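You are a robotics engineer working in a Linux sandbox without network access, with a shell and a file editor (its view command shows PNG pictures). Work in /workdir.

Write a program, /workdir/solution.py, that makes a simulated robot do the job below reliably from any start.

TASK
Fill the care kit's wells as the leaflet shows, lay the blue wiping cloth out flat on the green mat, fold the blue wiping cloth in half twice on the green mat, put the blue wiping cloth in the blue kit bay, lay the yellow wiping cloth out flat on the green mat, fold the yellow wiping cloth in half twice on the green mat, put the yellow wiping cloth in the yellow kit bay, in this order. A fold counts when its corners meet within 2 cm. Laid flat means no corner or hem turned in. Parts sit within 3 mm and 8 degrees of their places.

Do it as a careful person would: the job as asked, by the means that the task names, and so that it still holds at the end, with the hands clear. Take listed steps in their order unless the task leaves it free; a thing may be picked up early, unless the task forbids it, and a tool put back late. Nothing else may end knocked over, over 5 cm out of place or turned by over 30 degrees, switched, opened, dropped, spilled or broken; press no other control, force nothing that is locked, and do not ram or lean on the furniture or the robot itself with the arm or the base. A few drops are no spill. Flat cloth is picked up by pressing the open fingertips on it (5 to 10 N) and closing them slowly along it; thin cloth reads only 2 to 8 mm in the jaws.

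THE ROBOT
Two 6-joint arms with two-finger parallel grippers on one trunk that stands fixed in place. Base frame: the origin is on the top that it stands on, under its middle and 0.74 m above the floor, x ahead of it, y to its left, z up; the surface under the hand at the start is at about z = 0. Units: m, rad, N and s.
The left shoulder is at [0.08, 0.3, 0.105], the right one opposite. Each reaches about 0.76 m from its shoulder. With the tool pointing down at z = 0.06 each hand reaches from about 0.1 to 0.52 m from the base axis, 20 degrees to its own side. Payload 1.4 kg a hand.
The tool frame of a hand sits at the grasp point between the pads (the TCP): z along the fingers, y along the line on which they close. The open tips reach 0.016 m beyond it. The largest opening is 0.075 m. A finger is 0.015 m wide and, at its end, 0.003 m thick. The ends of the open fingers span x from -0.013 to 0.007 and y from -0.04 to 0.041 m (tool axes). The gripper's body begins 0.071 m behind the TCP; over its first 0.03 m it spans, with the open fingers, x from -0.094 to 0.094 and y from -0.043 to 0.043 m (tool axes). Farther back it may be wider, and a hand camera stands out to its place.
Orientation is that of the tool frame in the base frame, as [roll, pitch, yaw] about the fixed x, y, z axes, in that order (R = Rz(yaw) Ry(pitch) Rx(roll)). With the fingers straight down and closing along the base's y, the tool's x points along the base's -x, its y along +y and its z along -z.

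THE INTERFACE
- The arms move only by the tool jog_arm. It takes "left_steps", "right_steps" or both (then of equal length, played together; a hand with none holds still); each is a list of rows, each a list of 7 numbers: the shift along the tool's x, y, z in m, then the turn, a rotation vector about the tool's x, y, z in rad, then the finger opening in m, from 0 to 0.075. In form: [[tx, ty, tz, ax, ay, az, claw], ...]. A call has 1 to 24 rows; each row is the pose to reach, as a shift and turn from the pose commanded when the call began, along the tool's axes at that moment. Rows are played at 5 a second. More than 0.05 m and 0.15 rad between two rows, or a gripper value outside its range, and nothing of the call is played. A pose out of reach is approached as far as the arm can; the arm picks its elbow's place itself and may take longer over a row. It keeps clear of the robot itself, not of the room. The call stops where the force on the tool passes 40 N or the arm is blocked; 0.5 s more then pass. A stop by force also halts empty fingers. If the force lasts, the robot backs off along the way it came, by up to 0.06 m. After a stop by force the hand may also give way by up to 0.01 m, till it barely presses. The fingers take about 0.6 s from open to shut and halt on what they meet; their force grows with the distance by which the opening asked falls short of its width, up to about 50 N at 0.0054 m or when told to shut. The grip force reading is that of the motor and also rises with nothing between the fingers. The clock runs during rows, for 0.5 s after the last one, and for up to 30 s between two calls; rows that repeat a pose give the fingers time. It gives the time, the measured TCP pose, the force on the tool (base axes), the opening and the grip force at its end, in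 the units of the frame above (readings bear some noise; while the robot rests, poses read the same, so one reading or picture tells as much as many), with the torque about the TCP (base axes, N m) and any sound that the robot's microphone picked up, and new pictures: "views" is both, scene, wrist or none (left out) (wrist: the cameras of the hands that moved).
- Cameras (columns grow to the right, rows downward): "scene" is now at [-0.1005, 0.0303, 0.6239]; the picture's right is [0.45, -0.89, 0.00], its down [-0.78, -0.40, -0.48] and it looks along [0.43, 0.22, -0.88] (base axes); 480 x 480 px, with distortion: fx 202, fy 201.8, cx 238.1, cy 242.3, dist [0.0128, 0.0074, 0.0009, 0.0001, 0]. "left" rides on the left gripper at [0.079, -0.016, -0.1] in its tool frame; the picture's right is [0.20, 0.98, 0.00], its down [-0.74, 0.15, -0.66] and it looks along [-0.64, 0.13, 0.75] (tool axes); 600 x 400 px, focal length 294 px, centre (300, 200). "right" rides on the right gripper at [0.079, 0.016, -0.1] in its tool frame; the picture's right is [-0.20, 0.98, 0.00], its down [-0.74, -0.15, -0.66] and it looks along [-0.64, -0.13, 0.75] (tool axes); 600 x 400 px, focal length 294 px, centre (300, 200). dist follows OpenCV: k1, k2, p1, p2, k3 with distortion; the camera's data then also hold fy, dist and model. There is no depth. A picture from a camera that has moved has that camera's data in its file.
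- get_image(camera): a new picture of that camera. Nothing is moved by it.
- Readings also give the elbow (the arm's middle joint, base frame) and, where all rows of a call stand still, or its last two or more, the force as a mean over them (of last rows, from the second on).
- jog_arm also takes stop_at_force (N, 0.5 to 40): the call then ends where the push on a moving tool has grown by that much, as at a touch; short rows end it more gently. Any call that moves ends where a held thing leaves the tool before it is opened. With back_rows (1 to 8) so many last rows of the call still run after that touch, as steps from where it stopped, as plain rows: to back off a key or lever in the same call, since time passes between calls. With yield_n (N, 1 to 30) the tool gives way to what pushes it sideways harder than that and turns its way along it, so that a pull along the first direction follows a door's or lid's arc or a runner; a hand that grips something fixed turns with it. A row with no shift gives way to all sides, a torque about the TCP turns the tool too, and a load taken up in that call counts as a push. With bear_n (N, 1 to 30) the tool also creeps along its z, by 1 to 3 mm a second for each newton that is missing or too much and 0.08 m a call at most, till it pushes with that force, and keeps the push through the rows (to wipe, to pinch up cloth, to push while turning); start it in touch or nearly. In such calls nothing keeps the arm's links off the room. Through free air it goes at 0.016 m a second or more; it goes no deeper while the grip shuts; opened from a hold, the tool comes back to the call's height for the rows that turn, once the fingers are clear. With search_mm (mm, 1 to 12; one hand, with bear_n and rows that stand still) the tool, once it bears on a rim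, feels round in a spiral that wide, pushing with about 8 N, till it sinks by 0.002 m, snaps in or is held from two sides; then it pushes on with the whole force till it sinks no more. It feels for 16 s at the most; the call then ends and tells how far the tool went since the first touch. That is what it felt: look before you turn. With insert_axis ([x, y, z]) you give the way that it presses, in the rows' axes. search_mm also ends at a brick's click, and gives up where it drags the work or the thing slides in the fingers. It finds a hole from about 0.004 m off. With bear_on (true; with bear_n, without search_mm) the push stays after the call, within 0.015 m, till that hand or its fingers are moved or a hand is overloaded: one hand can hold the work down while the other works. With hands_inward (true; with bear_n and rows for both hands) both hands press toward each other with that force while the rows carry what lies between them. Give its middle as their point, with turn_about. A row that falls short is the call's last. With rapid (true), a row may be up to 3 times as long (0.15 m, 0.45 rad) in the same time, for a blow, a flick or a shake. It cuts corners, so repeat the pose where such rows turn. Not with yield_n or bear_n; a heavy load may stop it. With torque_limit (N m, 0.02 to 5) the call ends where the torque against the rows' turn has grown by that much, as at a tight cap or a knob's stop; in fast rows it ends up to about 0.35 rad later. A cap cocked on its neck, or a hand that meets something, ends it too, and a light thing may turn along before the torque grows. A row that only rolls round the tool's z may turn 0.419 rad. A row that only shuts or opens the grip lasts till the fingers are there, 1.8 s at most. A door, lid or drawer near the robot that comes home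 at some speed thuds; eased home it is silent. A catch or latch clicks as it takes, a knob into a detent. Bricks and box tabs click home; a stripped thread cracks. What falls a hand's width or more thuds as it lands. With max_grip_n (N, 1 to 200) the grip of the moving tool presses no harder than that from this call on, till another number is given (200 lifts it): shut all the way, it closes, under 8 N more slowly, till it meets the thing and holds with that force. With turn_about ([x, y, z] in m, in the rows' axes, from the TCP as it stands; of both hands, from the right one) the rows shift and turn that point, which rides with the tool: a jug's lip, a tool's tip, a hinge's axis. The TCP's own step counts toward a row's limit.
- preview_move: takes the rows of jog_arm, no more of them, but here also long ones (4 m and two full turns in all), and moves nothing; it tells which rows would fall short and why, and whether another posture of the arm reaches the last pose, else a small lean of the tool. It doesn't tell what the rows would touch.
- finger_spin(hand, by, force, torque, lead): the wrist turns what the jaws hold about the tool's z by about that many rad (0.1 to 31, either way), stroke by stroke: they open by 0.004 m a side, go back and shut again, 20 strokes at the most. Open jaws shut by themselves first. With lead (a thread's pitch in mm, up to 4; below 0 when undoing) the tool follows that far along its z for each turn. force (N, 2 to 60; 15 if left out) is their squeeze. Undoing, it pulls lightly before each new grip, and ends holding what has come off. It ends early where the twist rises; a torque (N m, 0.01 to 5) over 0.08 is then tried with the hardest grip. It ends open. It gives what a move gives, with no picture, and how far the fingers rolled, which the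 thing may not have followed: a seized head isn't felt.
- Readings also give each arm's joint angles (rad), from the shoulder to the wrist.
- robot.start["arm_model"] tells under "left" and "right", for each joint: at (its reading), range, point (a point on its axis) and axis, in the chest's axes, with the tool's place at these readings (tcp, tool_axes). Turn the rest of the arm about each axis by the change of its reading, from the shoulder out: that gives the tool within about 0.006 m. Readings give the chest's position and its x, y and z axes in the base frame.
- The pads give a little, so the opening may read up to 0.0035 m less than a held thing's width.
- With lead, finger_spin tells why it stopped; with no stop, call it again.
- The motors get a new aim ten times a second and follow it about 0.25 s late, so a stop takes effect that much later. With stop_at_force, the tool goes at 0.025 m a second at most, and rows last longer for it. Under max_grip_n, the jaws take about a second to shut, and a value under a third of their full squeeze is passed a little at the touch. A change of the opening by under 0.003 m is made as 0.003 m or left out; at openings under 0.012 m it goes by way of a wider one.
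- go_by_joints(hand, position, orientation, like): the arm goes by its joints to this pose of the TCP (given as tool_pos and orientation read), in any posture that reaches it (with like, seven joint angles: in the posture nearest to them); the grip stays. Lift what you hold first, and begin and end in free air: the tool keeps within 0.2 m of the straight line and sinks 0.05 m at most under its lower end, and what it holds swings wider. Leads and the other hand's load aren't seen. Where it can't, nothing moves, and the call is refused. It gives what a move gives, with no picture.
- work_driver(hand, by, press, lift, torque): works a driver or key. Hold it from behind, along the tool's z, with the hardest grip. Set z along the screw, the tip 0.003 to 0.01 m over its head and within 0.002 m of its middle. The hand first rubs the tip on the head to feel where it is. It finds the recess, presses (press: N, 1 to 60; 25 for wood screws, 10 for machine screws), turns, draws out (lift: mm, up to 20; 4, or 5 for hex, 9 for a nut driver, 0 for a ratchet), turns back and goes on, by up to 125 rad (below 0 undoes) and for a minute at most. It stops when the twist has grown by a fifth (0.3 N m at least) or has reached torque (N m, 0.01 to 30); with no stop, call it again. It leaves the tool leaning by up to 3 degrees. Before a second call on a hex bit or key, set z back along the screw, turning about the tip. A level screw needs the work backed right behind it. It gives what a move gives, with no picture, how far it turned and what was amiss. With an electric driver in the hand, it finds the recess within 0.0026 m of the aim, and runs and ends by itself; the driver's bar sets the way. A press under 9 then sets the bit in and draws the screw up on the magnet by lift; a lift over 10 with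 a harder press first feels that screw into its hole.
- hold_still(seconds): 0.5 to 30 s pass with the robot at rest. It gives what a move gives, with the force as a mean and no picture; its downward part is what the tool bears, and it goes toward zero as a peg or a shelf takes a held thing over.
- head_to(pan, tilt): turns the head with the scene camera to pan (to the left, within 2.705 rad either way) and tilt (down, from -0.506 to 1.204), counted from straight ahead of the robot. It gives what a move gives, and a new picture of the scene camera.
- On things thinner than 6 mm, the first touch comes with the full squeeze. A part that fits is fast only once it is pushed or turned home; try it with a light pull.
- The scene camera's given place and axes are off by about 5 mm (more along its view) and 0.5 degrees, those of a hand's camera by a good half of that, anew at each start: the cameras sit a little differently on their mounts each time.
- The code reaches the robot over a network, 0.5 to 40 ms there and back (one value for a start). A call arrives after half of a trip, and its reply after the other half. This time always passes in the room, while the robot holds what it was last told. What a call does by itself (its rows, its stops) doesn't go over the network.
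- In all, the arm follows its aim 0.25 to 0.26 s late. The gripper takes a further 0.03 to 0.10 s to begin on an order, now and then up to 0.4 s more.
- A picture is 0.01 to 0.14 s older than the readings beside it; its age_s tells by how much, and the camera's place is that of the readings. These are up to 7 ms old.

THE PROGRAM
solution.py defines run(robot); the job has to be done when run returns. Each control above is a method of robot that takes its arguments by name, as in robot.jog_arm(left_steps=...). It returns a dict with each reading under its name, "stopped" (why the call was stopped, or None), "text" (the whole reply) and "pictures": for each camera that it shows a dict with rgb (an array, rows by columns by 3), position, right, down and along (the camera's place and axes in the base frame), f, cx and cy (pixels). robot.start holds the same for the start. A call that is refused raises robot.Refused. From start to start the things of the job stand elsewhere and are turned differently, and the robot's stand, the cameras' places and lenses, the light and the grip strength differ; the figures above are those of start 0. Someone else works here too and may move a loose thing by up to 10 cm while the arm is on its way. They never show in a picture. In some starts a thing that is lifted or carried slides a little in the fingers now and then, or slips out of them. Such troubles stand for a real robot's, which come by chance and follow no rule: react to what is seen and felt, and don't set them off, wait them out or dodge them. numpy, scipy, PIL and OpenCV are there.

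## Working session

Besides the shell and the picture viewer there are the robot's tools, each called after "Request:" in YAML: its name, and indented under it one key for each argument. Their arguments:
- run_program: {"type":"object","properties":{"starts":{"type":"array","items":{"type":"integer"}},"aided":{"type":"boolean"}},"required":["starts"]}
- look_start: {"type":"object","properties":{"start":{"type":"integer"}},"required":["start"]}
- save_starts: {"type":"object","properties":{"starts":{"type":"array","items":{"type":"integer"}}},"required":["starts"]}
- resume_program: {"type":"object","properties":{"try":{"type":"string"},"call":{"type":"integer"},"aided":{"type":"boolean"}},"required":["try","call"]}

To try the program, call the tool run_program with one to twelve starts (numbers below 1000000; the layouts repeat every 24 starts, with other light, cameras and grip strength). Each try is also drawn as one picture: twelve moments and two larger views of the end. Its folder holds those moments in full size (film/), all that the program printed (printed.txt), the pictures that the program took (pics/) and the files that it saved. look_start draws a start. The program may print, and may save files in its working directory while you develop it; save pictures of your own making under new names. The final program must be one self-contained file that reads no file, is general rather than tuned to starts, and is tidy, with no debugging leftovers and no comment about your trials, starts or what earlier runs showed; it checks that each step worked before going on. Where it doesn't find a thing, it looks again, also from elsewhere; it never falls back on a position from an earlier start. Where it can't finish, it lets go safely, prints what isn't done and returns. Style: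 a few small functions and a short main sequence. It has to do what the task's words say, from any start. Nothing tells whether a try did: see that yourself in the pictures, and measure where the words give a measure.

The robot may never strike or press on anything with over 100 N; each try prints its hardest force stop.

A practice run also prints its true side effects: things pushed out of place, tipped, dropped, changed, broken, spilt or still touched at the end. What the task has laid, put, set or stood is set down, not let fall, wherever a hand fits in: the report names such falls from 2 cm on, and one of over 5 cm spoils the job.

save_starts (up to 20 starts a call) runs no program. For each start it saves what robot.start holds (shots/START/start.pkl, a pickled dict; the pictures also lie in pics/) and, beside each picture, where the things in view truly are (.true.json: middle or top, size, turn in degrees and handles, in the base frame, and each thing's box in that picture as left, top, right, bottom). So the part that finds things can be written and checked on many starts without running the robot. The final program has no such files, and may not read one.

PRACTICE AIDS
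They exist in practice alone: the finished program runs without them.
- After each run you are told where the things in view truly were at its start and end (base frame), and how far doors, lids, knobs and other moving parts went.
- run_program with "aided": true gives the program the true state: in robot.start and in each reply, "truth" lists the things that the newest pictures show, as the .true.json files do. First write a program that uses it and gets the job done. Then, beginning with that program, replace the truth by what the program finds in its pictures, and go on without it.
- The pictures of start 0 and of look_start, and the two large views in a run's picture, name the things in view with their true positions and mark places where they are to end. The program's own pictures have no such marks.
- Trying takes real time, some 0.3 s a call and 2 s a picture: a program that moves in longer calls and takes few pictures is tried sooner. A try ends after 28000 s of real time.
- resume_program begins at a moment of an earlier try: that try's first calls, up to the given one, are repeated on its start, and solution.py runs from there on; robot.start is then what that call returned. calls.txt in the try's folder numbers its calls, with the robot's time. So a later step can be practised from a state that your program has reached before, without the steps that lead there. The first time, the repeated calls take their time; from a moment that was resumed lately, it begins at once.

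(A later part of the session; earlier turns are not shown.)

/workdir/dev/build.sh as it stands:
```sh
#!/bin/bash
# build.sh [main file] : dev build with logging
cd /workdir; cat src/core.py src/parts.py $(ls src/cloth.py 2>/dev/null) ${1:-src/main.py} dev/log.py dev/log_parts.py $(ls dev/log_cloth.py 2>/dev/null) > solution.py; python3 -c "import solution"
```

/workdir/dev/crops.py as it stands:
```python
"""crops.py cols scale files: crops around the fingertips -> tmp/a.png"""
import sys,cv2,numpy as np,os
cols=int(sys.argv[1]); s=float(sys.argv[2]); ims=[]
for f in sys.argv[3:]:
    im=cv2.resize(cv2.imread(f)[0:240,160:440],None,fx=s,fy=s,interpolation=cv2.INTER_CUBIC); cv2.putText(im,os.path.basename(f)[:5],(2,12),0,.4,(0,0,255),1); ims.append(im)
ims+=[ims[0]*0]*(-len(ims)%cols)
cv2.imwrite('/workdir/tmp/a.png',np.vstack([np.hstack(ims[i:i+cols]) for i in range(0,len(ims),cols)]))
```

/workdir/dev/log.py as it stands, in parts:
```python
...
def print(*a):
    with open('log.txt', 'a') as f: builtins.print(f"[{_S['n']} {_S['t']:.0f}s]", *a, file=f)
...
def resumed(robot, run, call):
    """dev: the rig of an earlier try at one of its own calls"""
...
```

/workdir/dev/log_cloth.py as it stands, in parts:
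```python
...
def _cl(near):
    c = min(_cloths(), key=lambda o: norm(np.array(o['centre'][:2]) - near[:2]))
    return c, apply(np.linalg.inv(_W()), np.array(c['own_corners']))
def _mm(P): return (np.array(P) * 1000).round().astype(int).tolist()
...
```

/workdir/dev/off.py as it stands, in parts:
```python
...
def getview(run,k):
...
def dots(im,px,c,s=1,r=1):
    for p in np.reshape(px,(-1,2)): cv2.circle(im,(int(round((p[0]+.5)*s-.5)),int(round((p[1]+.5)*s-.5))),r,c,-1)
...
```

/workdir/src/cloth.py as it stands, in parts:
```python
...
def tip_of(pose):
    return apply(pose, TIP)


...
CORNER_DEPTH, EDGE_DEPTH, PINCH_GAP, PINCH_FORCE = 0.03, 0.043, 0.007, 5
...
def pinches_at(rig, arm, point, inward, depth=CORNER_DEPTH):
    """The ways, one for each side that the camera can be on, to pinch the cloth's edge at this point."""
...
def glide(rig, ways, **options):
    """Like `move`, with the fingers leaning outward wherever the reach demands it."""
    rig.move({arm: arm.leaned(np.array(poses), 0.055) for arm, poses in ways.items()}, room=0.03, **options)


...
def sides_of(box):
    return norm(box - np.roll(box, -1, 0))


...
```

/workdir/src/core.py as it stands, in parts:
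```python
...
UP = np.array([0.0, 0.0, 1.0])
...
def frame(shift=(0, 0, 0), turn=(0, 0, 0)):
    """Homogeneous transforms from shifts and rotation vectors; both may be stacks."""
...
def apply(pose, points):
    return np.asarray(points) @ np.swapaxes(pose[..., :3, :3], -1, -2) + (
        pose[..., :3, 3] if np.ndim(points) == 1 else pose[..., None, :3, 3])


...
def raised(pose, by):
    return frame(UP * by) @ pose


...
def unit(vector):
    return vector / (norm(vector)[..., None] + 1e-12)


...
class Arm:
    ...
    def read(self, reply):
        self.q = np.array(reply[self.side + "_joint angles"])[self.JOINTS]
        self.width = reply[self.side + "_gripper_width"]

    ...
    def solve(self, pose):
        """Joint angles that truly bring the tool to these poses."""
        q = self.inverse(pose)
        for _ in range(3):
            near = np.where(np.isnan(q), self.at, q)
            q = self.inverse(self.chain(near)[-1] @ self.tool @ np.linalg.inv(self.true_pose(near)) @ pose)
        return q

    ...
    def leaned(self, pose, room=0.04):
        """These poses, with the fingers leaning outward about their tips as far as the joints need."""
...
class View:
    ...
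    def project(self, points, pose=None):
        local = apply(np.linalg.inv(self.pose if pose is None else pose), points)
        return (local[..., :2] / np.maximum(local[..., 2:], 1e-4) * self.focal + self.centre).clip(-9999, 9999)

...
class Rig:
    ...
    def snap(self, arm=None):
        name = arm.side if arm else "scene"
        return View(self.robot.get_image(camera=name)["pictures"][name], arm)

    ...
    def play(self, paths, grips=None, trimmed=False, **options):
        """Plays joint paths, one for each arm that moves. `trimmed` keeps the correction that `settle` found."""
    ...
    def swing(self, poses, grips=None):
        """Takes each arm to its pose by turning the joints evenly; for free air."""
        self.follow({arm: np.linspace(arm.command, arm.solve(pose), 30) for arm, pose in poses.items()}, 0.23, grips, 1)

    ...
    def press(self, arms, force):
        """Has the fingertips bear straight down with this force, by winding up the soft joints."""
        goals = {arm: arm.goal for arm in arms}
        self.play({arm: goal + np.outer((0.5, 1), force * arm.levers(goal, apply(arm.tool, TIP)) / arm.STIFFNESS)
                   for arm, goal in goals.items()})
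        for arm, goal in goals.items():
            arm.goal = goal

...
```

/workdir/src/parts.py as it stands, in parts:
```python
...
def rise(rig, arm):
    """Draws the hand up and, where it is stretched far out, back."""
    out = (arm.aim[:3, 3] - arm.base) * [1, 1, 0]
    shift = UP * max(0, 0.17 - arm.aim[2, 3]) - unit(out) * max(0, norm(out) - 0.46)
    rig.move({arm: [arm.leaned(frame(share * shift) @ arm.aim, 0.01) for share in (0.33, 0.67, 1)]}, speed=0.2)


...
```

Request:
resume_program:
  try: "018_start1"
  call: 263
  aided: true

```text
start 1: the program ran to its end; ended at 416 s after 35 calls; force stops 0; side effects: none; picture: runs/028_start1/film.png
truly, at the start (base frame, m): cleaner bottle middle [0.227, 0.339, 0.057], turned 70.0 degrees; defoamer bottle middle [0.196, 0.184, 0.045], turned 86.0 degrees; test strip tube middle [0.369, 0.28, 0.039], turned 98.0 degrees; grease pot middle [0.315, 0.38, 0.024], turned 90.0 degrees; drain stopper middle [0.379, 0.145, 0.022], turned 88.0 degrees; fuse case middle [0.228, 0.254, 0.025], turned 106.0 degrees; hand brush middle [0.302, 0.147, 0.024], turned 74.0 degrees; wiping cloth middle [0.378, -0.049, 0.019], its own corners [[0.423, -0.158, 0.024], [0.366, -0.081, 0.001], [0.276, 0.072, 0.003], [0.41, -0.138, 0.039]], 25% lying open; green mat top [0.335, 0.25, 0.002], turned 90.0 degrees; blue kit bay top [0.412, 0.555, 0.004], turned 90.0 degrees; wiping cloth middle [0.166, -0.065, 0.016], its own corners [[0.281, -0.098, 0.003], [0.185, -0.076, 0.001], [0.16, 0.085, 0.011], [0.046, -0.073, 0.003]], 30% lying open; yellow kit bay top [0.218, 0.555, 0.004], turned 90.0 degrees; care kit tray middle [0.315, 0.597, 0.012], turned 90.0 degrees
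truly, at the end (base frame, m): cleaner bottle middle [0.153, 0.696, 0.059], turned 90.0 degrees; defoamer bottle middle [0.211, 0.697, 0.047], turned 116.0 degrees; test strip tube middle [0.261, 0.697, 0.041], turned 128.0 degrees; grease pot middle [0.32, 0.697, 0.026], turned 100.0 degrees; drain stopper middle [0.385, 0.697, 0.024], turned -172.0 degrees; fuse case middle [0.438, 0.697, 0.027], turned 90.0 degrees; hand brush middle [0.487, 0.697, 0.026], turned 90.0 degrees; wiping cloth middle [0.319, 0.228, 0.004], its own corners [[0.178, 0.377, 0.017], [0.465, 0.365, 0.003], [0.448, 0.079, 0.016], [0.173, 0.094, 0.006]], 97% lying open; green mat top [0.335, 0.25, 0.002], turned 90.0 degrees; blue kit bay top [0.412, 0.555, 0.004], turned 90.0 degrees; wiping cloth middle [0.166, -0.066, 0.016], its own corners [[0.281, -0.098, 0.003], [0.185, -0.076, 0.001], [0.158, 0.085, 0.003], [0.045, -0.073, 0.004]], 30% lying open; yellow kit bay top [0.218, 0.555, 0.004], turned 90.0 degrees
```

Request:
resume_program:
  try: "018_start1"
  call: 263
  aided: true

```text
start 1: the program ran to its end; ended at 425 s after 40 calls; force stops 0; side effects: none; picture: runs/029_start1/film.png
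truly, at the start (base frame, m): cleaner bottle middle [0.227, 0.339, 0.057], turned 70.0 degrees; defoamer bottle middle [0.196, 0.184, 0.045], turned 86.0 degrees; test strip tube middle [0.369, 0.28, 0.039], turned 98.0 degrees; grease pot middle [0.315, 0.38, 0.024], turned 90.0 degrees; drain stopper middle [0.379, 0.145, 0.022], turned 88.0 degrees; fuse case middle [0.228, 0.254, 0.025], turned 106.0 degrees; hand brush middle [0.302, 0.147, 0.024], turned 74.0 degrees; wiping cloth middle [0.378, -0.049, 0.019], its own corners [[0.423, -0.158, 0.024], [0.366, -0.081, 0.001], [0.276, 0.072, 0.003], [0.41, -0.138, 0.039]], 25% lying open; green mat top [0.335, 0.25, 0.002], turned 90.0 degrees; blue kit bay top [0.412, 0.555, 0.004], turned 90.0 degrees; wiping cloth middle [0.166, -0.065, 0.016], its own corners [[0.281, -0.098, 0.003], [0.185, -0.076, 0.001], [0.16, 0.085, 0.011], [0.046, -0.073, 0.003]], 30% lying open; yellow kit bay top [0.218, 0.555, 0.004], turned 90.0 degrees; care kit tray middle [0.315, 0.597, 0.012], turned 90.0 degrees
truly, at the end (base frame, m): cleaner bottle middle [0.153, 0.696, 0.059], turned 90.0 degrees; defoamer bottle middle [0.211, 0.697, 0.047], turned 116.0 degrees; test strip tube middle [0.261, 0.697, 0.041], turned 128.0 degrees; grease pot middle [0.32, 0.697, 0.026], turned 100.0 degrees; drain stopper middle [0.385, 0.697, 0.024], turned -172.0 degrees; fuse case middle [0.438, 0.697, 0.027], turned 90.0 degrees; hand brush middle [0.487, 0.697, 0.026], turned 90.0 degrees; wiping cloth middle [0.324, 0.235, 0.004], its own corners [[0.182, 0.38, 0.016], [0.47, 0.357, 0.003], [0.465, 0.101, 0.003], [0.185, 0.094, 0.006]], 96% lying open; green mat top [0.335, 0.25, 0.002], turned 90.0 degrees; blue kit bay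 top [0.412, 0.555, 0.004], turned 90.0 degrees; wiping cloth middle [0.166, -0.066, 0.016], its own corners [[0.281, -0.098, 0.003], [0.185, -0.076, 0.001], [0.158, 0.085, 0.003], [0.045, -0.073, 0.004]], 30% lying open; yellow kit bay top [0.218, 0.555, 0.004], turned 90.0 degrees
```

Request:
resume_program:
  try: "018_start1"
  call: 263
  aided: true

```text
start 1: the program ran to its end; ended at 422 s after 45 calls; force stops 0; side effects: none; picture: runs/030_start1/film.png
truly, at the start (base frame, m): cleaner bottle middle [0.227, 0.339, 0.057], turned 70.0 degrees; defoamer bottle middle [0.196, 0.184, 0.045], turned 86.0 degrees; test strip tube middle [0.369, 0.28, 0.039], turned 98.0 degrees; grease pot middle [0.315, 0.38, 0.024], turned 90.0 degrees; drain stopper middle [0.379, 0.145, 0.022], turned 88.0 degrees; fuse case middle [0.228, 0.254, 0.025], turned 106.0 degrees; hand brush middle [0.302, 0.147, 0.024], turned 74.0 degrees; wiping cloth middle [0.378, -0.049, 0.019], its own corners [[0.423, -0.158, 0.024], [0.366, -0.081, 0.001], [0.276, 0.072, 0.003], [0.41, -0.138, 0.039]], 25% lying open; green mat top [0.335, 0.25, 0.002], turned 90.0 degrees; blue kit bay top [0.412, 0.555, 0.004], turned 90.0 degrees; wiping cloth middle [0.166, -0.065, 0.016], its own corners [[0.281, -0.098, 0.003], [0.185, -0.076, 0.001], [0.16, 0.085, 0.011], [0.046, -0.073, 0.003]], 30% lying open; yellow kit bay top [0.218, 0.555, 0.004], turned 90.0 degrees; care kit tray middle [0.315, 0.597, 0.012], turned 90.0 degrees
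truly, at the end (base frame, m): cleaner bottle middle [0.153, 0.696, 0.059], turned 90.0 degrees; defoamer bottle middle [0.211, 0.697, 0.047], turned 116.0 degrees; test strip tube middle [0.261, 0.697, 0.041], turned 128.0 degrees; grease pot middle [0.32, 0.697, 0.026], turned 100.0 degrees; drain stopper middle [0.385, 0.697, 0.024], turned -172.0 degrees; fuse case middle [0.438, 0.697, 0.027], turned 90.0 degrees; hand brush middle [0.487, 0.697, 0.026], turned 90.0 degrees; wiping cloth middle [0.319, 0.228, 0.004], its own corners [[0.178, 0.377, 0.016], [0.453, 0.366, 0.003], [0.455, 0.081, 0.02], [0.173, 0.093, 0.006]], 97% lying open; green mat top [0.335, 0.25, 0.002], turned 90.0 degrees; blue kit bay top [0.412, 0.555, 0.004], turned 90.0 degrees; wiping cloth middle [0.166, -0.066, 0.016], its own corners [[0.281, -0.098, 0.003], [0.185, -0.076, 0.001], [0.158, 0.085, 0.003], [0.045, -0.073, 0.004]], 30% lying open; yellow kit bay top [0.218, 0.555, 0.004], turned 90.0 degrees
```

```bash
cd /workdir && for r in 028 029 030; do cat runs/${r}_start1/log.txt | cut -c1-200; done; python3 dev/crops.py 8 0.85 $(ls runs/02[89]_start1/pics/*left.png runs/030_start1/pics/*left.png | grep -v 305_)
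```

```text
[264 0s] cost 0.000213232193850696 0.9999999999965298
[271 392s] 1 w 0.0252 corner in/up [-1, 3] fingers in [-8, 17] side 8 z 2 others [0, -1, 0, 0]
[273 393s] 1 w 0.013 corner in/up [2, 3] fingers in [1, 14] side 9 z 2 others [0, 2, 0, 0]
[275 395s] 1 w 0.0 corner in/up [5, 3] fingers in [6, 6] side 8 z 2 others [0, 5, 0, 0]
[276 396s] REPLY jog_arm stopped in row 2 (left hand): the held thing left the tool; the commanded pose is now the measured one []
[276 396s] stopped in row 2 (left hand): the held thing left the tool; the commanded pose is now the measured one
[277 396s] 1 w 0.0 corner in/up [3, 3] fingers in [8, 8] side 9 z 16 others [0, 3, 0, 0]
[281 398s]   free [3, 3] [285, 292, 286, 283]
[282 398s] cost 0.000213232193850696 0.9999999999964994
[288 404s] 2 w 0.0248 corner in/up [0, 4] fingers in [-8, 17] side 10 z 2 others [0, 0, 0, 0]
[290 406s] 2 w 0.0126 corner in/up [11, 13] fingers in [4, 17] side 5 z 2 others [0, 0, 11, 0]
[292 412s] 2 w 0.0083 corner in/up [8, 13] fingers in [7, 15] side 5 z 2 others [0, 0, 8, 0]
[294 413s] 2 w 0.0018 corner in/up [12, 30] fingers in [11, 13] side 4 z 20 others [0, -2, 12, -1]
[298 416s]   free [9, 16] [288, 287, 276, 283]
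[298 416s] END real 75 cpu 1 pics 12
[264 0s] cost 0.000213232193850696 0.9999999999965888
[271 393s] 1 w 0.0317 corner in/up [0, 3] fingers in [-8, 23] side 9 z 2 others [0, 0, 0, 0]
[273 394s] 1 w 0.0176 corner in/up [5, 3] fingers in [3, 21] side 10 z 2 others [0, 5, 0, 0]
[274 395s] REPLY jog_arm stopped in row 2 (left hand): the held thing left the tool; the commanded pose is now the measured one []
[274 395s] stopped in row 2 (left hand): the held thing left the tool; the commanded pose is now the measured one
[275 395s] 1 w 0.0112 corner in/up [6, 3] fingers in [5, 16] side 8 z 4 others [0, 6, -15, 0]
[277 401s] 1 w 0.0025 corner in/up [10, 3] fingers in [9, 11] side 6 z 6 others [-3, 10, -17, -1]
[279 402s] 1 w 0.0025 corner in/up [9, 16] fingers in [9, 12] side 5 z 19 others [-3, 9, -17, -1]
[283 405s]   free [11, 3] [289, 264, 288, 285]
[284 405s] cost 0.000213232193850696 0.9999999999962124
[291 412s] 2 w 0.0324 corner in/up [0, 3] fingers in [-10, 22] side 9 z 2 others [0, 0, 0, 0]
[292 413s] REPLY jog_arm stopped in row 2 (left hand): the held thing left the tool; the commanded pose is now the measured one []
[292 413s] stopped in row 2 (left hand): the held thing left the tool; the commanded pose is now the measured one
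[293 413s] 2 w 0.0155 corner in/up [5, 4] fingers in [3, 19] side 9 z 4 others [0, 0, 5, 0]
[295 414s] 2 w 0.0115 corner in/up [7, 4] fingers in [5, 17] side 9 z 4 others [0, 0, 7, 0]
[297 421s] 2 w 0.0018 corner in/up [13, 3] fingers in [10, 12] side 7 z 4 others [0, 0, 13, -1]
[299 422s] 2 w 0.0018 corner in/up [9, 16] fingers in [10, 12] side 8 z 19 others [0, 0, 9, -1]
[303 425s]   free [8, 3] [289, 256, 280, 286]
[303 425s] END real 90 cpu 1 pics 14
[264 0s] cost 0.000213232193850696 0.9999999999965298
[273 393s] 1 w 0.0403 corner in/up [-1, 3] fingers in [-9, 31] side 9 z 2 others [0, -1, 0, 0]
[275 394s] 1 w 0.0302 corner in/up [2, 4] fingers in [0, 31] side 9 z 2 others [0, 2, 0, 0]
[277 396s] 1 w 0.0202 corner in/up [10, 5] fingers in [9, 29] side 8 z 1 others [0, 10, 0, 0]
[279 397s] 1 w 0.0104 corner in/up [19, 3] fingers in [18, 28] side 7 z 2 others [0, 19, 0, 0]
[281 398s] 1 w 0.0022 corner in/up [26, 3] fingers in [25, 27] side 8 z 2 others [0, 26, 0, 0]
[283 400s] 1 w 0.0022 corner in/up [27, 20] fingers in [26, 28] side 8 z 20 others [0, 27, 0, 0]
[287 403s]   free [13, 3] [276, 291, 286, 283]
[288 403s] cost 0.000213232193850696 0.9999999999964994
[294 409s] 2 w 0.0403 corner in/up [-1, 5] fingers in [-8, 32] side 9 z 2 others [0, 0, -1, 0]
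[296 410s] 2 w 0.0302 corner in/up [2, 10] fingers in [1, 32] side 10 z 2 others [0, 0, 2, 0]
[298 411s] 2 w 0.0202 corner in/up [11, 14] fingers in [10, 30] side 9 z 1 others [0, 0, 11, 0]
[300 412s] 2 w 0.0104 corner in/up [20, 15] fingers in [19, 29] side 8 z 1 others [0, 0, 20, 0]
[302 418s] 2 w 0.0025 corner in/up [25, 13] fingers in [24, 26] side 6 z 2 others [0, 0, 25, 0]
[304 419s] 2 w 0.0025 corner in/up [25, 29] fingers in [25, 27] side 4 z 19 others [0, 0, 25, -1]
[308 422s]   free [2, 20] [276, 286, 283, 284]
[308 422s] END real 91 cpu 1 pics 16
```

View /workdir/tmp/a.png

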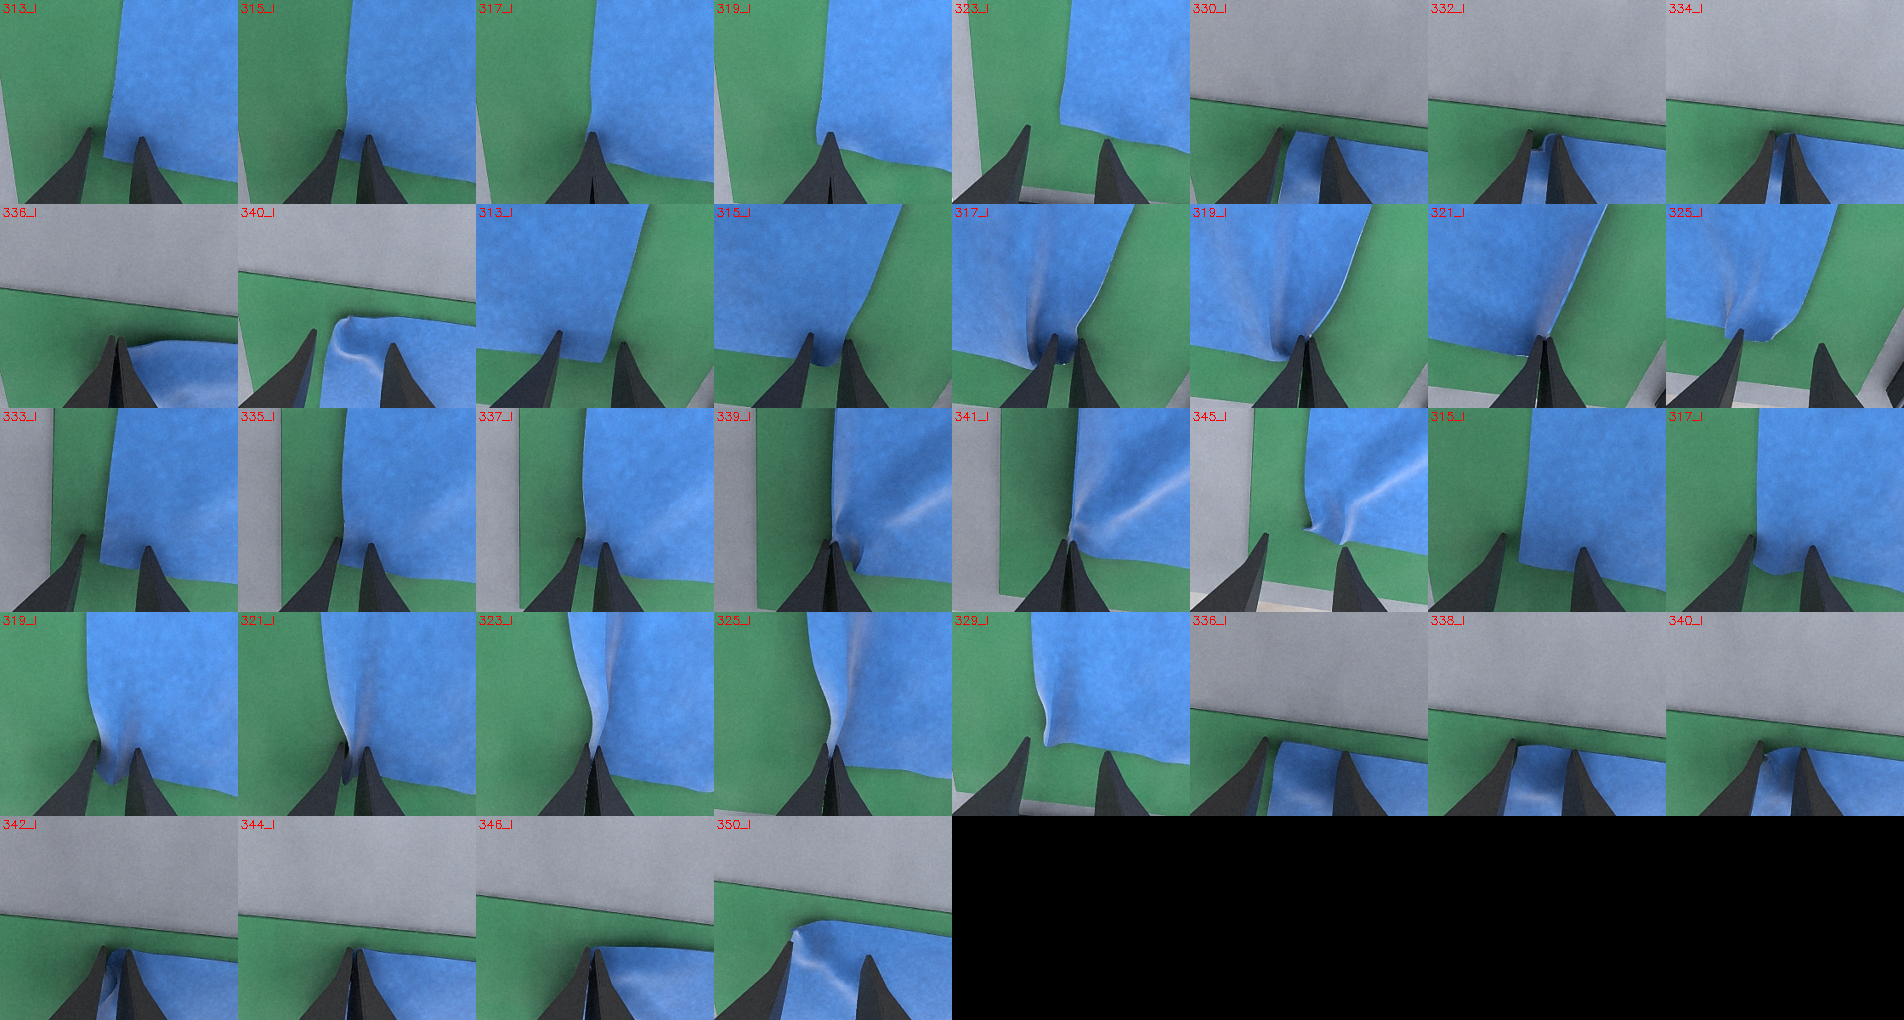

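```bash
cd /workdir
cat > dev/m_c11.py <<'E'


def smooth(rig, arm, spot, inw, length, roll, force=4):
    way = min(pinches_at(rig, arm, spot - inw * (length - PINCH_GAP), inw, length - PINCH_GAP), key=lambda w: w.cost)
    pin = tip_of(way.pose) + way.inward * length / 2
    pose = frame(pin, -np.cross(way.inward, UP) * roll) @ frame(-tip_of(way.pose)) @ way.pose
    out = -pose[:3, 1] * np.sign(pose[:3, 1] @ inw); print('out', out, way.cost)
    rig.swing({arm: arm.leaned(raised(pose, 0.06))}, {arm: 0})
    glide(rig, {arm: [raised(pose, .01), pose]}, speed=.09); rig.press([arm], force); rig.snap(arm)
    for widths in np.linspace(0, length, 11)[1:].reshape(2, 5):
        rig.play({arm: arm.solve(frame(np.outer(widths / 2, out)) @ pose)}, {arm: widths}, trimmed=True); rig.snap(arm)
        y = arm.pose[:3, 1] * np.sign(arm.pose[:3, 1] @ out) * arm.width / 2
        print('   pin moved', _mm(tip_of(arm.pose) - y - pin), 'outer z', ((tip_of(arm.pose) + y)[2] * 1000).round(1))
    here = frame((tip_of(arm.pose) - tip_of(arm.aim)) * [1, 1, 0]) @ arm.aim
    glide(rig, {arm: [raised(here, .01), raised(here, .05)]}, speed=.09); rig.snap(arm)


def run(robot):
    V = int(os.path.basename(os.getcwd())[:3]) - 31
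    rig = resumed(robot, *(('030_start1', 308), ('030_start1', 308), ('029_start1', 303))[V]); L, R = rig.arms
    for i in (1, 2, 3, 0):
        rig.snap(); P = _cl(np.array((.38, .22)))[1]; inw = unit((P.mean(0) - P[i]) * [1, 1, 0])
        try: smooth(rig, L, P[i] + inw * .04, inw, .06, np.radians((0, 3, 1.5)[V]))
        except Trouble as t: print(t); rise(rig, L)
        Q = _cl(np.array((.38, .22)))[1]
        print(i, 'moved', _mm((Q - P)[:, :2]), 'z', _mm(P[i, 2]), _mm(Q[i, 2]), _mm(sides_of(Q)))
E
dev/build.sh dev/m_c11.py && N=032 python3 dev/dry.py 018_start1 | grep -E "out |Trace"
```

```text
[309 0s] out [0.7231 0.6887 0.0523] 0.000213232193850696
[320 11s] out [ 0.6729 -0.7379  0.0523] 0.000213232193850696
[331 20s] out [-0.7321 -0.6792  0.0523] 0.000213232193850696
[342 30s] out [-0.6889  0.723   0.0523] 0.0852928775402784
```

Request:
resume_program:
  try: "030_start1"
  call: 308
  aided: true

```text
start 1: the program ran to its end; ended at 464 s after 44 calls; force stops 0; side effects: none; picture: runs/031_start1/film.png
truly, at the start (base frame, m): cleaner bottle middle [0.227, 0.339, 0.057], turned 70.0 degrees; defoamer bottle middle [0.196, 0.184, 0.045], turned 86.0 degrees; test strip tube middle [0.369, 0.28, 0.039], turned 98.0 degrees; grease pot middle [0.315, 0.38, 0.024], turned 90.0 degrees; drain stopper middle [0.379, 0.145, 0.022], turned 88.0 degrees; fuse case middle [0.228, 0.254, 0.025], turned 106.0 degrees; hand brush middle [0.302, 0.147, 0.024], turned 74.0 degrees; wiping cloth middle [0.378, -0.049, 0.019], its own corners [[0.423, -0.158, 0.024], [0.366, -0.081, 0.001], [0.276, 0.072, 0.003], [0.41, -0.138, 0.039]], 25% lying open; green mat top [0.335, 0.25, 0.002], turned 90.0 degrees; blue kit bay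 top [0.412, 0.555, 0.004], turned 90.0 degrees; wiping cloth middle [0.166, -0.065, 0.016], its own corners [[0.281, -0.098, 0.003], [0.185, -0.076, 0.001], [0.16, 0.085, 0.011], [0.046, -0.073, 0.003]], 30% lying open; yellow kit bay top [0.218, 0.555, 0.004], turned 90.0 degrees; care kit tray middle [0.315, 0.597, 0.012], turned 90.0 degrees
truly, at the end (base frame, m): cleaner bottle middle [0.153, 0.696, 0.059], turned 90.0 degrees; wiping cloth middle [0.303, 0.232, 0.004], its own corners [[0.163, 0.389, 0.009], [0.451, 0.363, 0.003], [0.441, 0.077, 0.011], [0.161, 0.103, 0.006]], 96% lying open; green mat top [0.335, 0.25, 0.002], turned 90.0 degrees; wiping cloth middle [0.166, -0.066, 0.016], its own corners [[0.281, -0.098, 0.003], [0.185, -0.076, 0.001], [0.158, 0.085, 0.003], [0.045, -0.073, 0.004]], 30% lying open; care kit tray middle [0.315, 0.597, 0.012], turned 90.0 degrees; parts box middle [-0.172, 0.25, 0.045], turned 91.0 degrees; leaflet middle [-0.033, 0.708, 0.133], turned 91.0 degrees; parts box middle [-0.172, 0.12, 0.038], turned 93.0 degrees
```

Request:
resume_program:
  try: "030_start1"
  call: 308
  aided: true

```text
start 1: the program ran to its end; ended at 463 s after 44 calls; force stops 0; side effects: none; picture: runs/032_start1/film.png
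truly, at the start (base frame, m): cleaner bottle middle [0.227, 0.339, 0.057], turned 70.0 degrees; defoamer bottle middle [0.196, 0.184, 0.045], turned 86.0 degrees; test strip tube middle [0.369, 0.28, 0.039], turned 98.0 degrees; grease pot middle [0.315, 0.38, 0.024], turned 90.0 degrees; drain stopper middle [0.379, 0.145, 0.022], turned 88.0 degrees; fuse case middle [0.228, 0.254, 0.025], turned 106.0 degrees; hand brush middle [0.302, 0.147, 0.024], turned 74.0 degrees; wiping cloth middle [0.378, -0.049, 0.019], its own corners [[0.423, -0.158, 0.024], [0.366, -0.081, 0.001], [0.276, 0.072, 0.003], [0.41, -0.138, 0.039]], 25% lying open; green mat top [0.335, 0.25, 0.002], turned 90.0 degrees; blue kit bay top [0.412, 0.555, 0.004], turned 90.0 degrees; wiping cloth middle [0.166, -0.065, 0.016], its own corners [[0.281, -0.098, 0.003], [0.185, -0.076, 0.001], [0.16, 0.085, 0.011], [0.046, -0.073, 0.003]], 30% lying open; yellow kit bay top [0.218, 0.555, 0.004], turned 90.0 degrees; care kit tray middle [0.315, 0.597, 0.012], turned 90.0 degrees
truly, at the end (base frame, m): cleaner bottle middle [0.153, 0.696, 0.059], turned 90.0 degrees; wiping cloth middle [0.319, 0.229, 0.004], its own corners [[0.178, 0.378, 0.005], [0.461, 0.364, 0.003], [0.457, 0.077, 0.01], [0.173, 0.096, 0.006]], 97% lying open; green mat top [0.335, 0.25, 0.002], turned 90.0 degrees; wiping cloth middle [0.166, -0.066, 0.016], its own corners [[0.281, -0.098, 0.003], [0.185, -0.076, 0.001], [0.158, 0.085, 0.003], [0.045, -0.073, 0.004]], 30% lying open; care kit tray middle [0.315, 0.597, 0.012], turned 90.0 degrees; parts box middle [-0.172, 0.25, 0.045], turned 91.0 degrees; leaflet middle [-0.033, 0.708, 0.133], turned 91.0 degrees; parts box middle [-0.172, 0.12, 0.038], turned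 93.0 degrees
```

Request:
resume_program:
  try: "029_start1"
  call: 303
  aided: true

```text
start 1: the program ran to its end; ended at 464 s after 44 calls; force stops 0; side effects: none; picture: runs/033_start1/film.png
truly, at the start (base frame, m): cleaner bottle middle [0.227, 0.339, 0.057], turned 70.0 degrees; defoamer bottle middle [0.196, 0.184, 0.045], turned 86.0 degrees; test strip tube middle [0.369, 0.28, 0.039], turned 98.0 degrees; grease pot middle [0.315, 0.38, 0.024], turned 90.0 degrees; drain stopper middle [0.379, 0.145, 0.022], turned 88.0 degrees; fuse case middle [0.228, 0.254, 0.025], turned 106.0 degrees; hand brush middle [0.302, 0.147, 0.024], turned 74.0 degrees; wiping cloth middle [0.378, -0.049, 0.019], its own corners [[0.423, -0.158, 0.024], [0.366, -0.081, 0.001], [0.276, 0.072, 0.003], [0.41, -0.138, 0.039]], 25% lying open; green mat top [0.335, 0.25, 0.002], turned 90.0 degrees; blue kit bay top [0.412, 0.555, 0.004], turned 90.0 degrees; wiping cloth middle [0.166, -0.065, 0.016], its own corners [[0.281, -0.098, 0.003], [0.185, -0.076, 0.001], [0.16, 0.085, 0.011], [0.046, -0.073, 0.003]], 30% lying open; yellow kit bay top [0.218, 0.555, 0.004], turned 90.0 degrees; care kit tray middle [0.315, 0.597, 0.012], turned 90.0 degrees
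truly, at the end (base frame, m): cleaner bottle middle [0.153, 0.696, 0.059], turned 90.0 degrees; wiping cloth middle [0.321, 0.231, 0.003], its own corners [[0.176, 0.376, 0.006], [0.472, 0.375, 0.003], [0.468, 0.086, 0.003], [0.178, 0.09, 0.003]], 99% lying open; green mat top [0.335, 0.25, 0.002], turned 90.0 degrees; blue kit bay top [0.412, 0.555, 0.004], turned 90.0 degrees; wiping cloth middle [0.166, -0.066, 0.016], its own corners [[0.281, -0.098, 0.003], [0.185, -0.076, 0.001], [0.158, 0.085, 0.003], [0.045, -0.073, 0.004]], 30% lying open; care kit tray middle [0.315, 0.597, 0.012], turned 90.0 degrees; parts box middle [-0.172, 0.25, 0.045], turned 91.0 degrees; leaflet middle [-0.033, 0.708, 0.133], turned 91.0 degrees; parts box middle [-0.172, 0.12, 0.038], turned 93.0 degrees
```

```bash
cd /workdir && for r in 031 032 033; do cat runs/${r}_start1/log.txt | grep -v "] out" | cut -c1-200; done; python3 dev/crops.py 8 0.85 $(for r in 031 032 033; do ls runs/${r}_start1/pics/*left.png | tail -16; done)
```

```text
[319 434s] 1 moved [[11, 8], [2, 4], [10, 13], [10, 10]] z 3 3 [267, 276, 282, 282]
[330 444s] 2 moved [[9, -7], [9, -3], [14, -19], [10, -4]] z 15 9 [267, 292, 287, 279]
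[341 454s] 3 moved [[-20, -13], [1, -11], [-24, -12], [-24, -20]] z 6 6 [287, 293, 286, 286]
[352 464s] 0 moved [[-15, 24], [-14, 7], [-14, 14], [-8, 24]] z 8 9 [289, 286, 281, 286]
[352 464s] END real 163 cpu 1 pics 20
[319 433s] 1 moved [[0, 0], [8, -2], [3, 0], [0, 0]] z 3 3 [284, 283, 285, 284]
[330 443s] 2 moved [[0, 0], [0, 0], [-1, -4], [0, 0]] z 14 9 [284, 287, 284, 284]
[341 453s] 3 moved [[0, 0], [0, 0], [0, 0], [0, 3]] z 6 6 [284, 287, 285, 281]
[352 463s] 0 moved [[0, 1], [0, 0], [0, 0], [0, 0]] z 17 5 [283, 287, 285, 282]
[352 463s] END real 78 cpu 1 pics 20
[314 434s] 1 moved [[0, 0], [3, 18], [0, 0], [0, 0]] z 3 3 [291, 274, 280, 286]
[325 444s] 2 moved [[0, 0], [0, 0], [6, -12], [0, 0]] z 3 3 [291, 286, 286, 286]
[336 454s] 3 moved [[-5, -4], [-1, 0], [-3, -3], [-7, -4]] z 6 3 [295, 289, 290, 286]
[347 464s] 0 moved [[-1, 0], [0, 0], [0, 0], [0, 0]] z 11 6 [296, 289, 290, 286]
[347 464s] END real 154 cpu 1 pics 20
```

View /workdir/tmp/a.png

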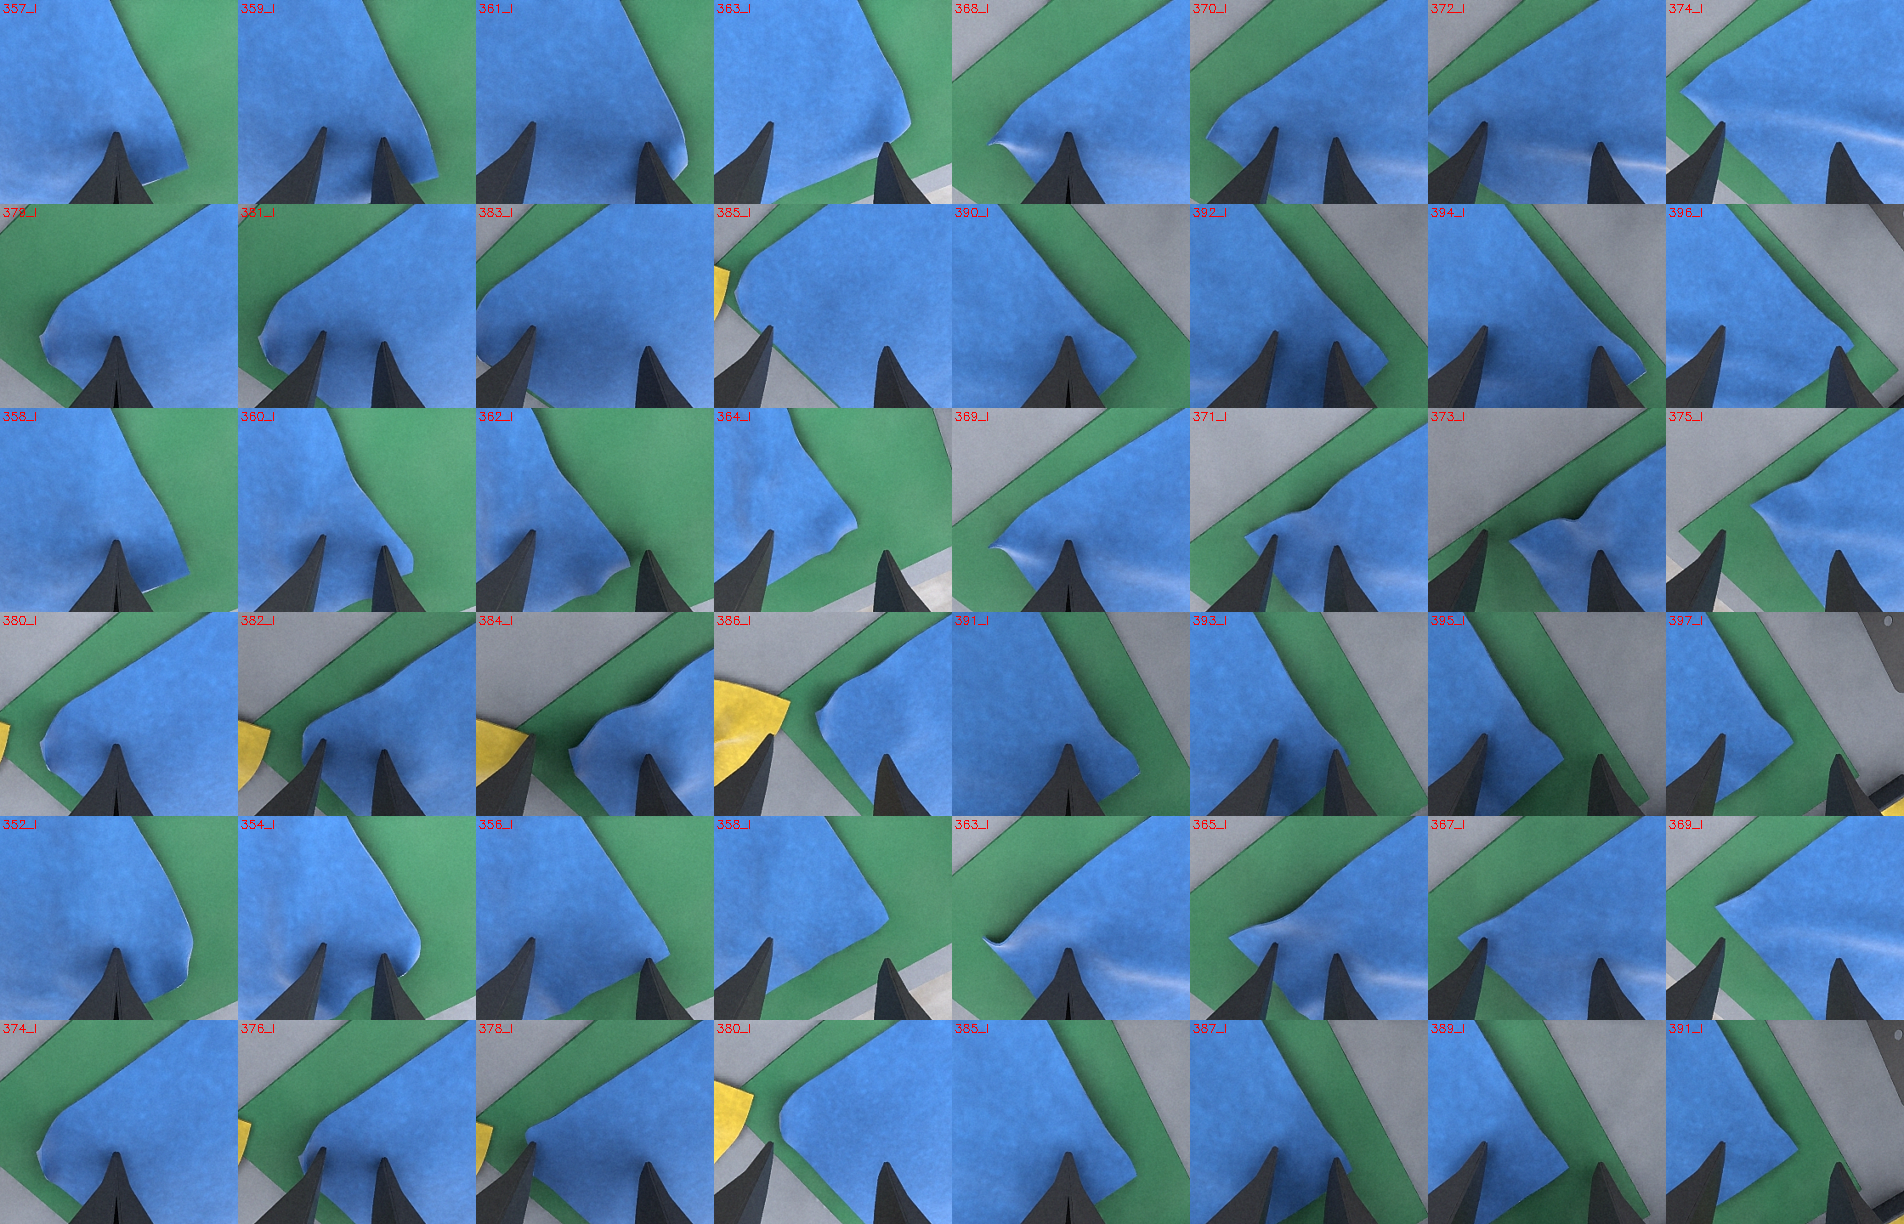

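```bash
cd /workdir
grep "pin moved" runs/033_start1/log.txt; cat > tmp/t.py <<'E'
exec(open('/workdir/dev/off.py').read())
ims=[]
for run,ks in (('033_start1',(11,12,13,14)),('032_start1',(11,12,13,14))):
  for k in ks:
    v=getview(run,k); c=[o for o in v.meta['truth'] if o['name']=='wiping cloth' and o['centre'][1]>.1][0]
    P=apply(np.linalg.inv(v.W),np.array(c['own_corners'])); s=5
    im=cv2.resize(cv2.imread(v.file),None,fx=s,fy=s,interpolation=cv2.INTER_CUBIC); px=v.project(P[3]); dots(im,px,(0,0,255),s,4); dots(im,v.project(P[3]+[[.01,0,0],[0,.01,0],[.02,0,0],[0,.02,0]]),(0,255,255),s,2)
    ims.append(cv2.getRectSubPix(im,(460,460),tuple(map(float,px*s))))
cv2.imwrite('/workdir/tmp/a.png',np.vstack([np.hstack(ims[:4]),np.hstack(ims[4:])]))
E
python3 tmp/t.py
```

```text
[310 431s]    pin moved [-5, -4, 0] outer z 2.6
[312 432s]    pin moved [-13, -10, 2] outer z 2.6
[321 441s]    pin moved [-4, 6, 0] outer z 2.6
[323 442s]    pin moved [-15, 15, 3] outer z 2.8
[332 451s]    pin moved [2, 2, 1] outer z 3.3
[334 453s]    pin moved [10, 10, 3] outer z 3.1
[343 461s]    pin moved [2, 0, 2] outer z 4.3
[345 463s]    pin moved [4, -1, 2] outer z 4.7
```

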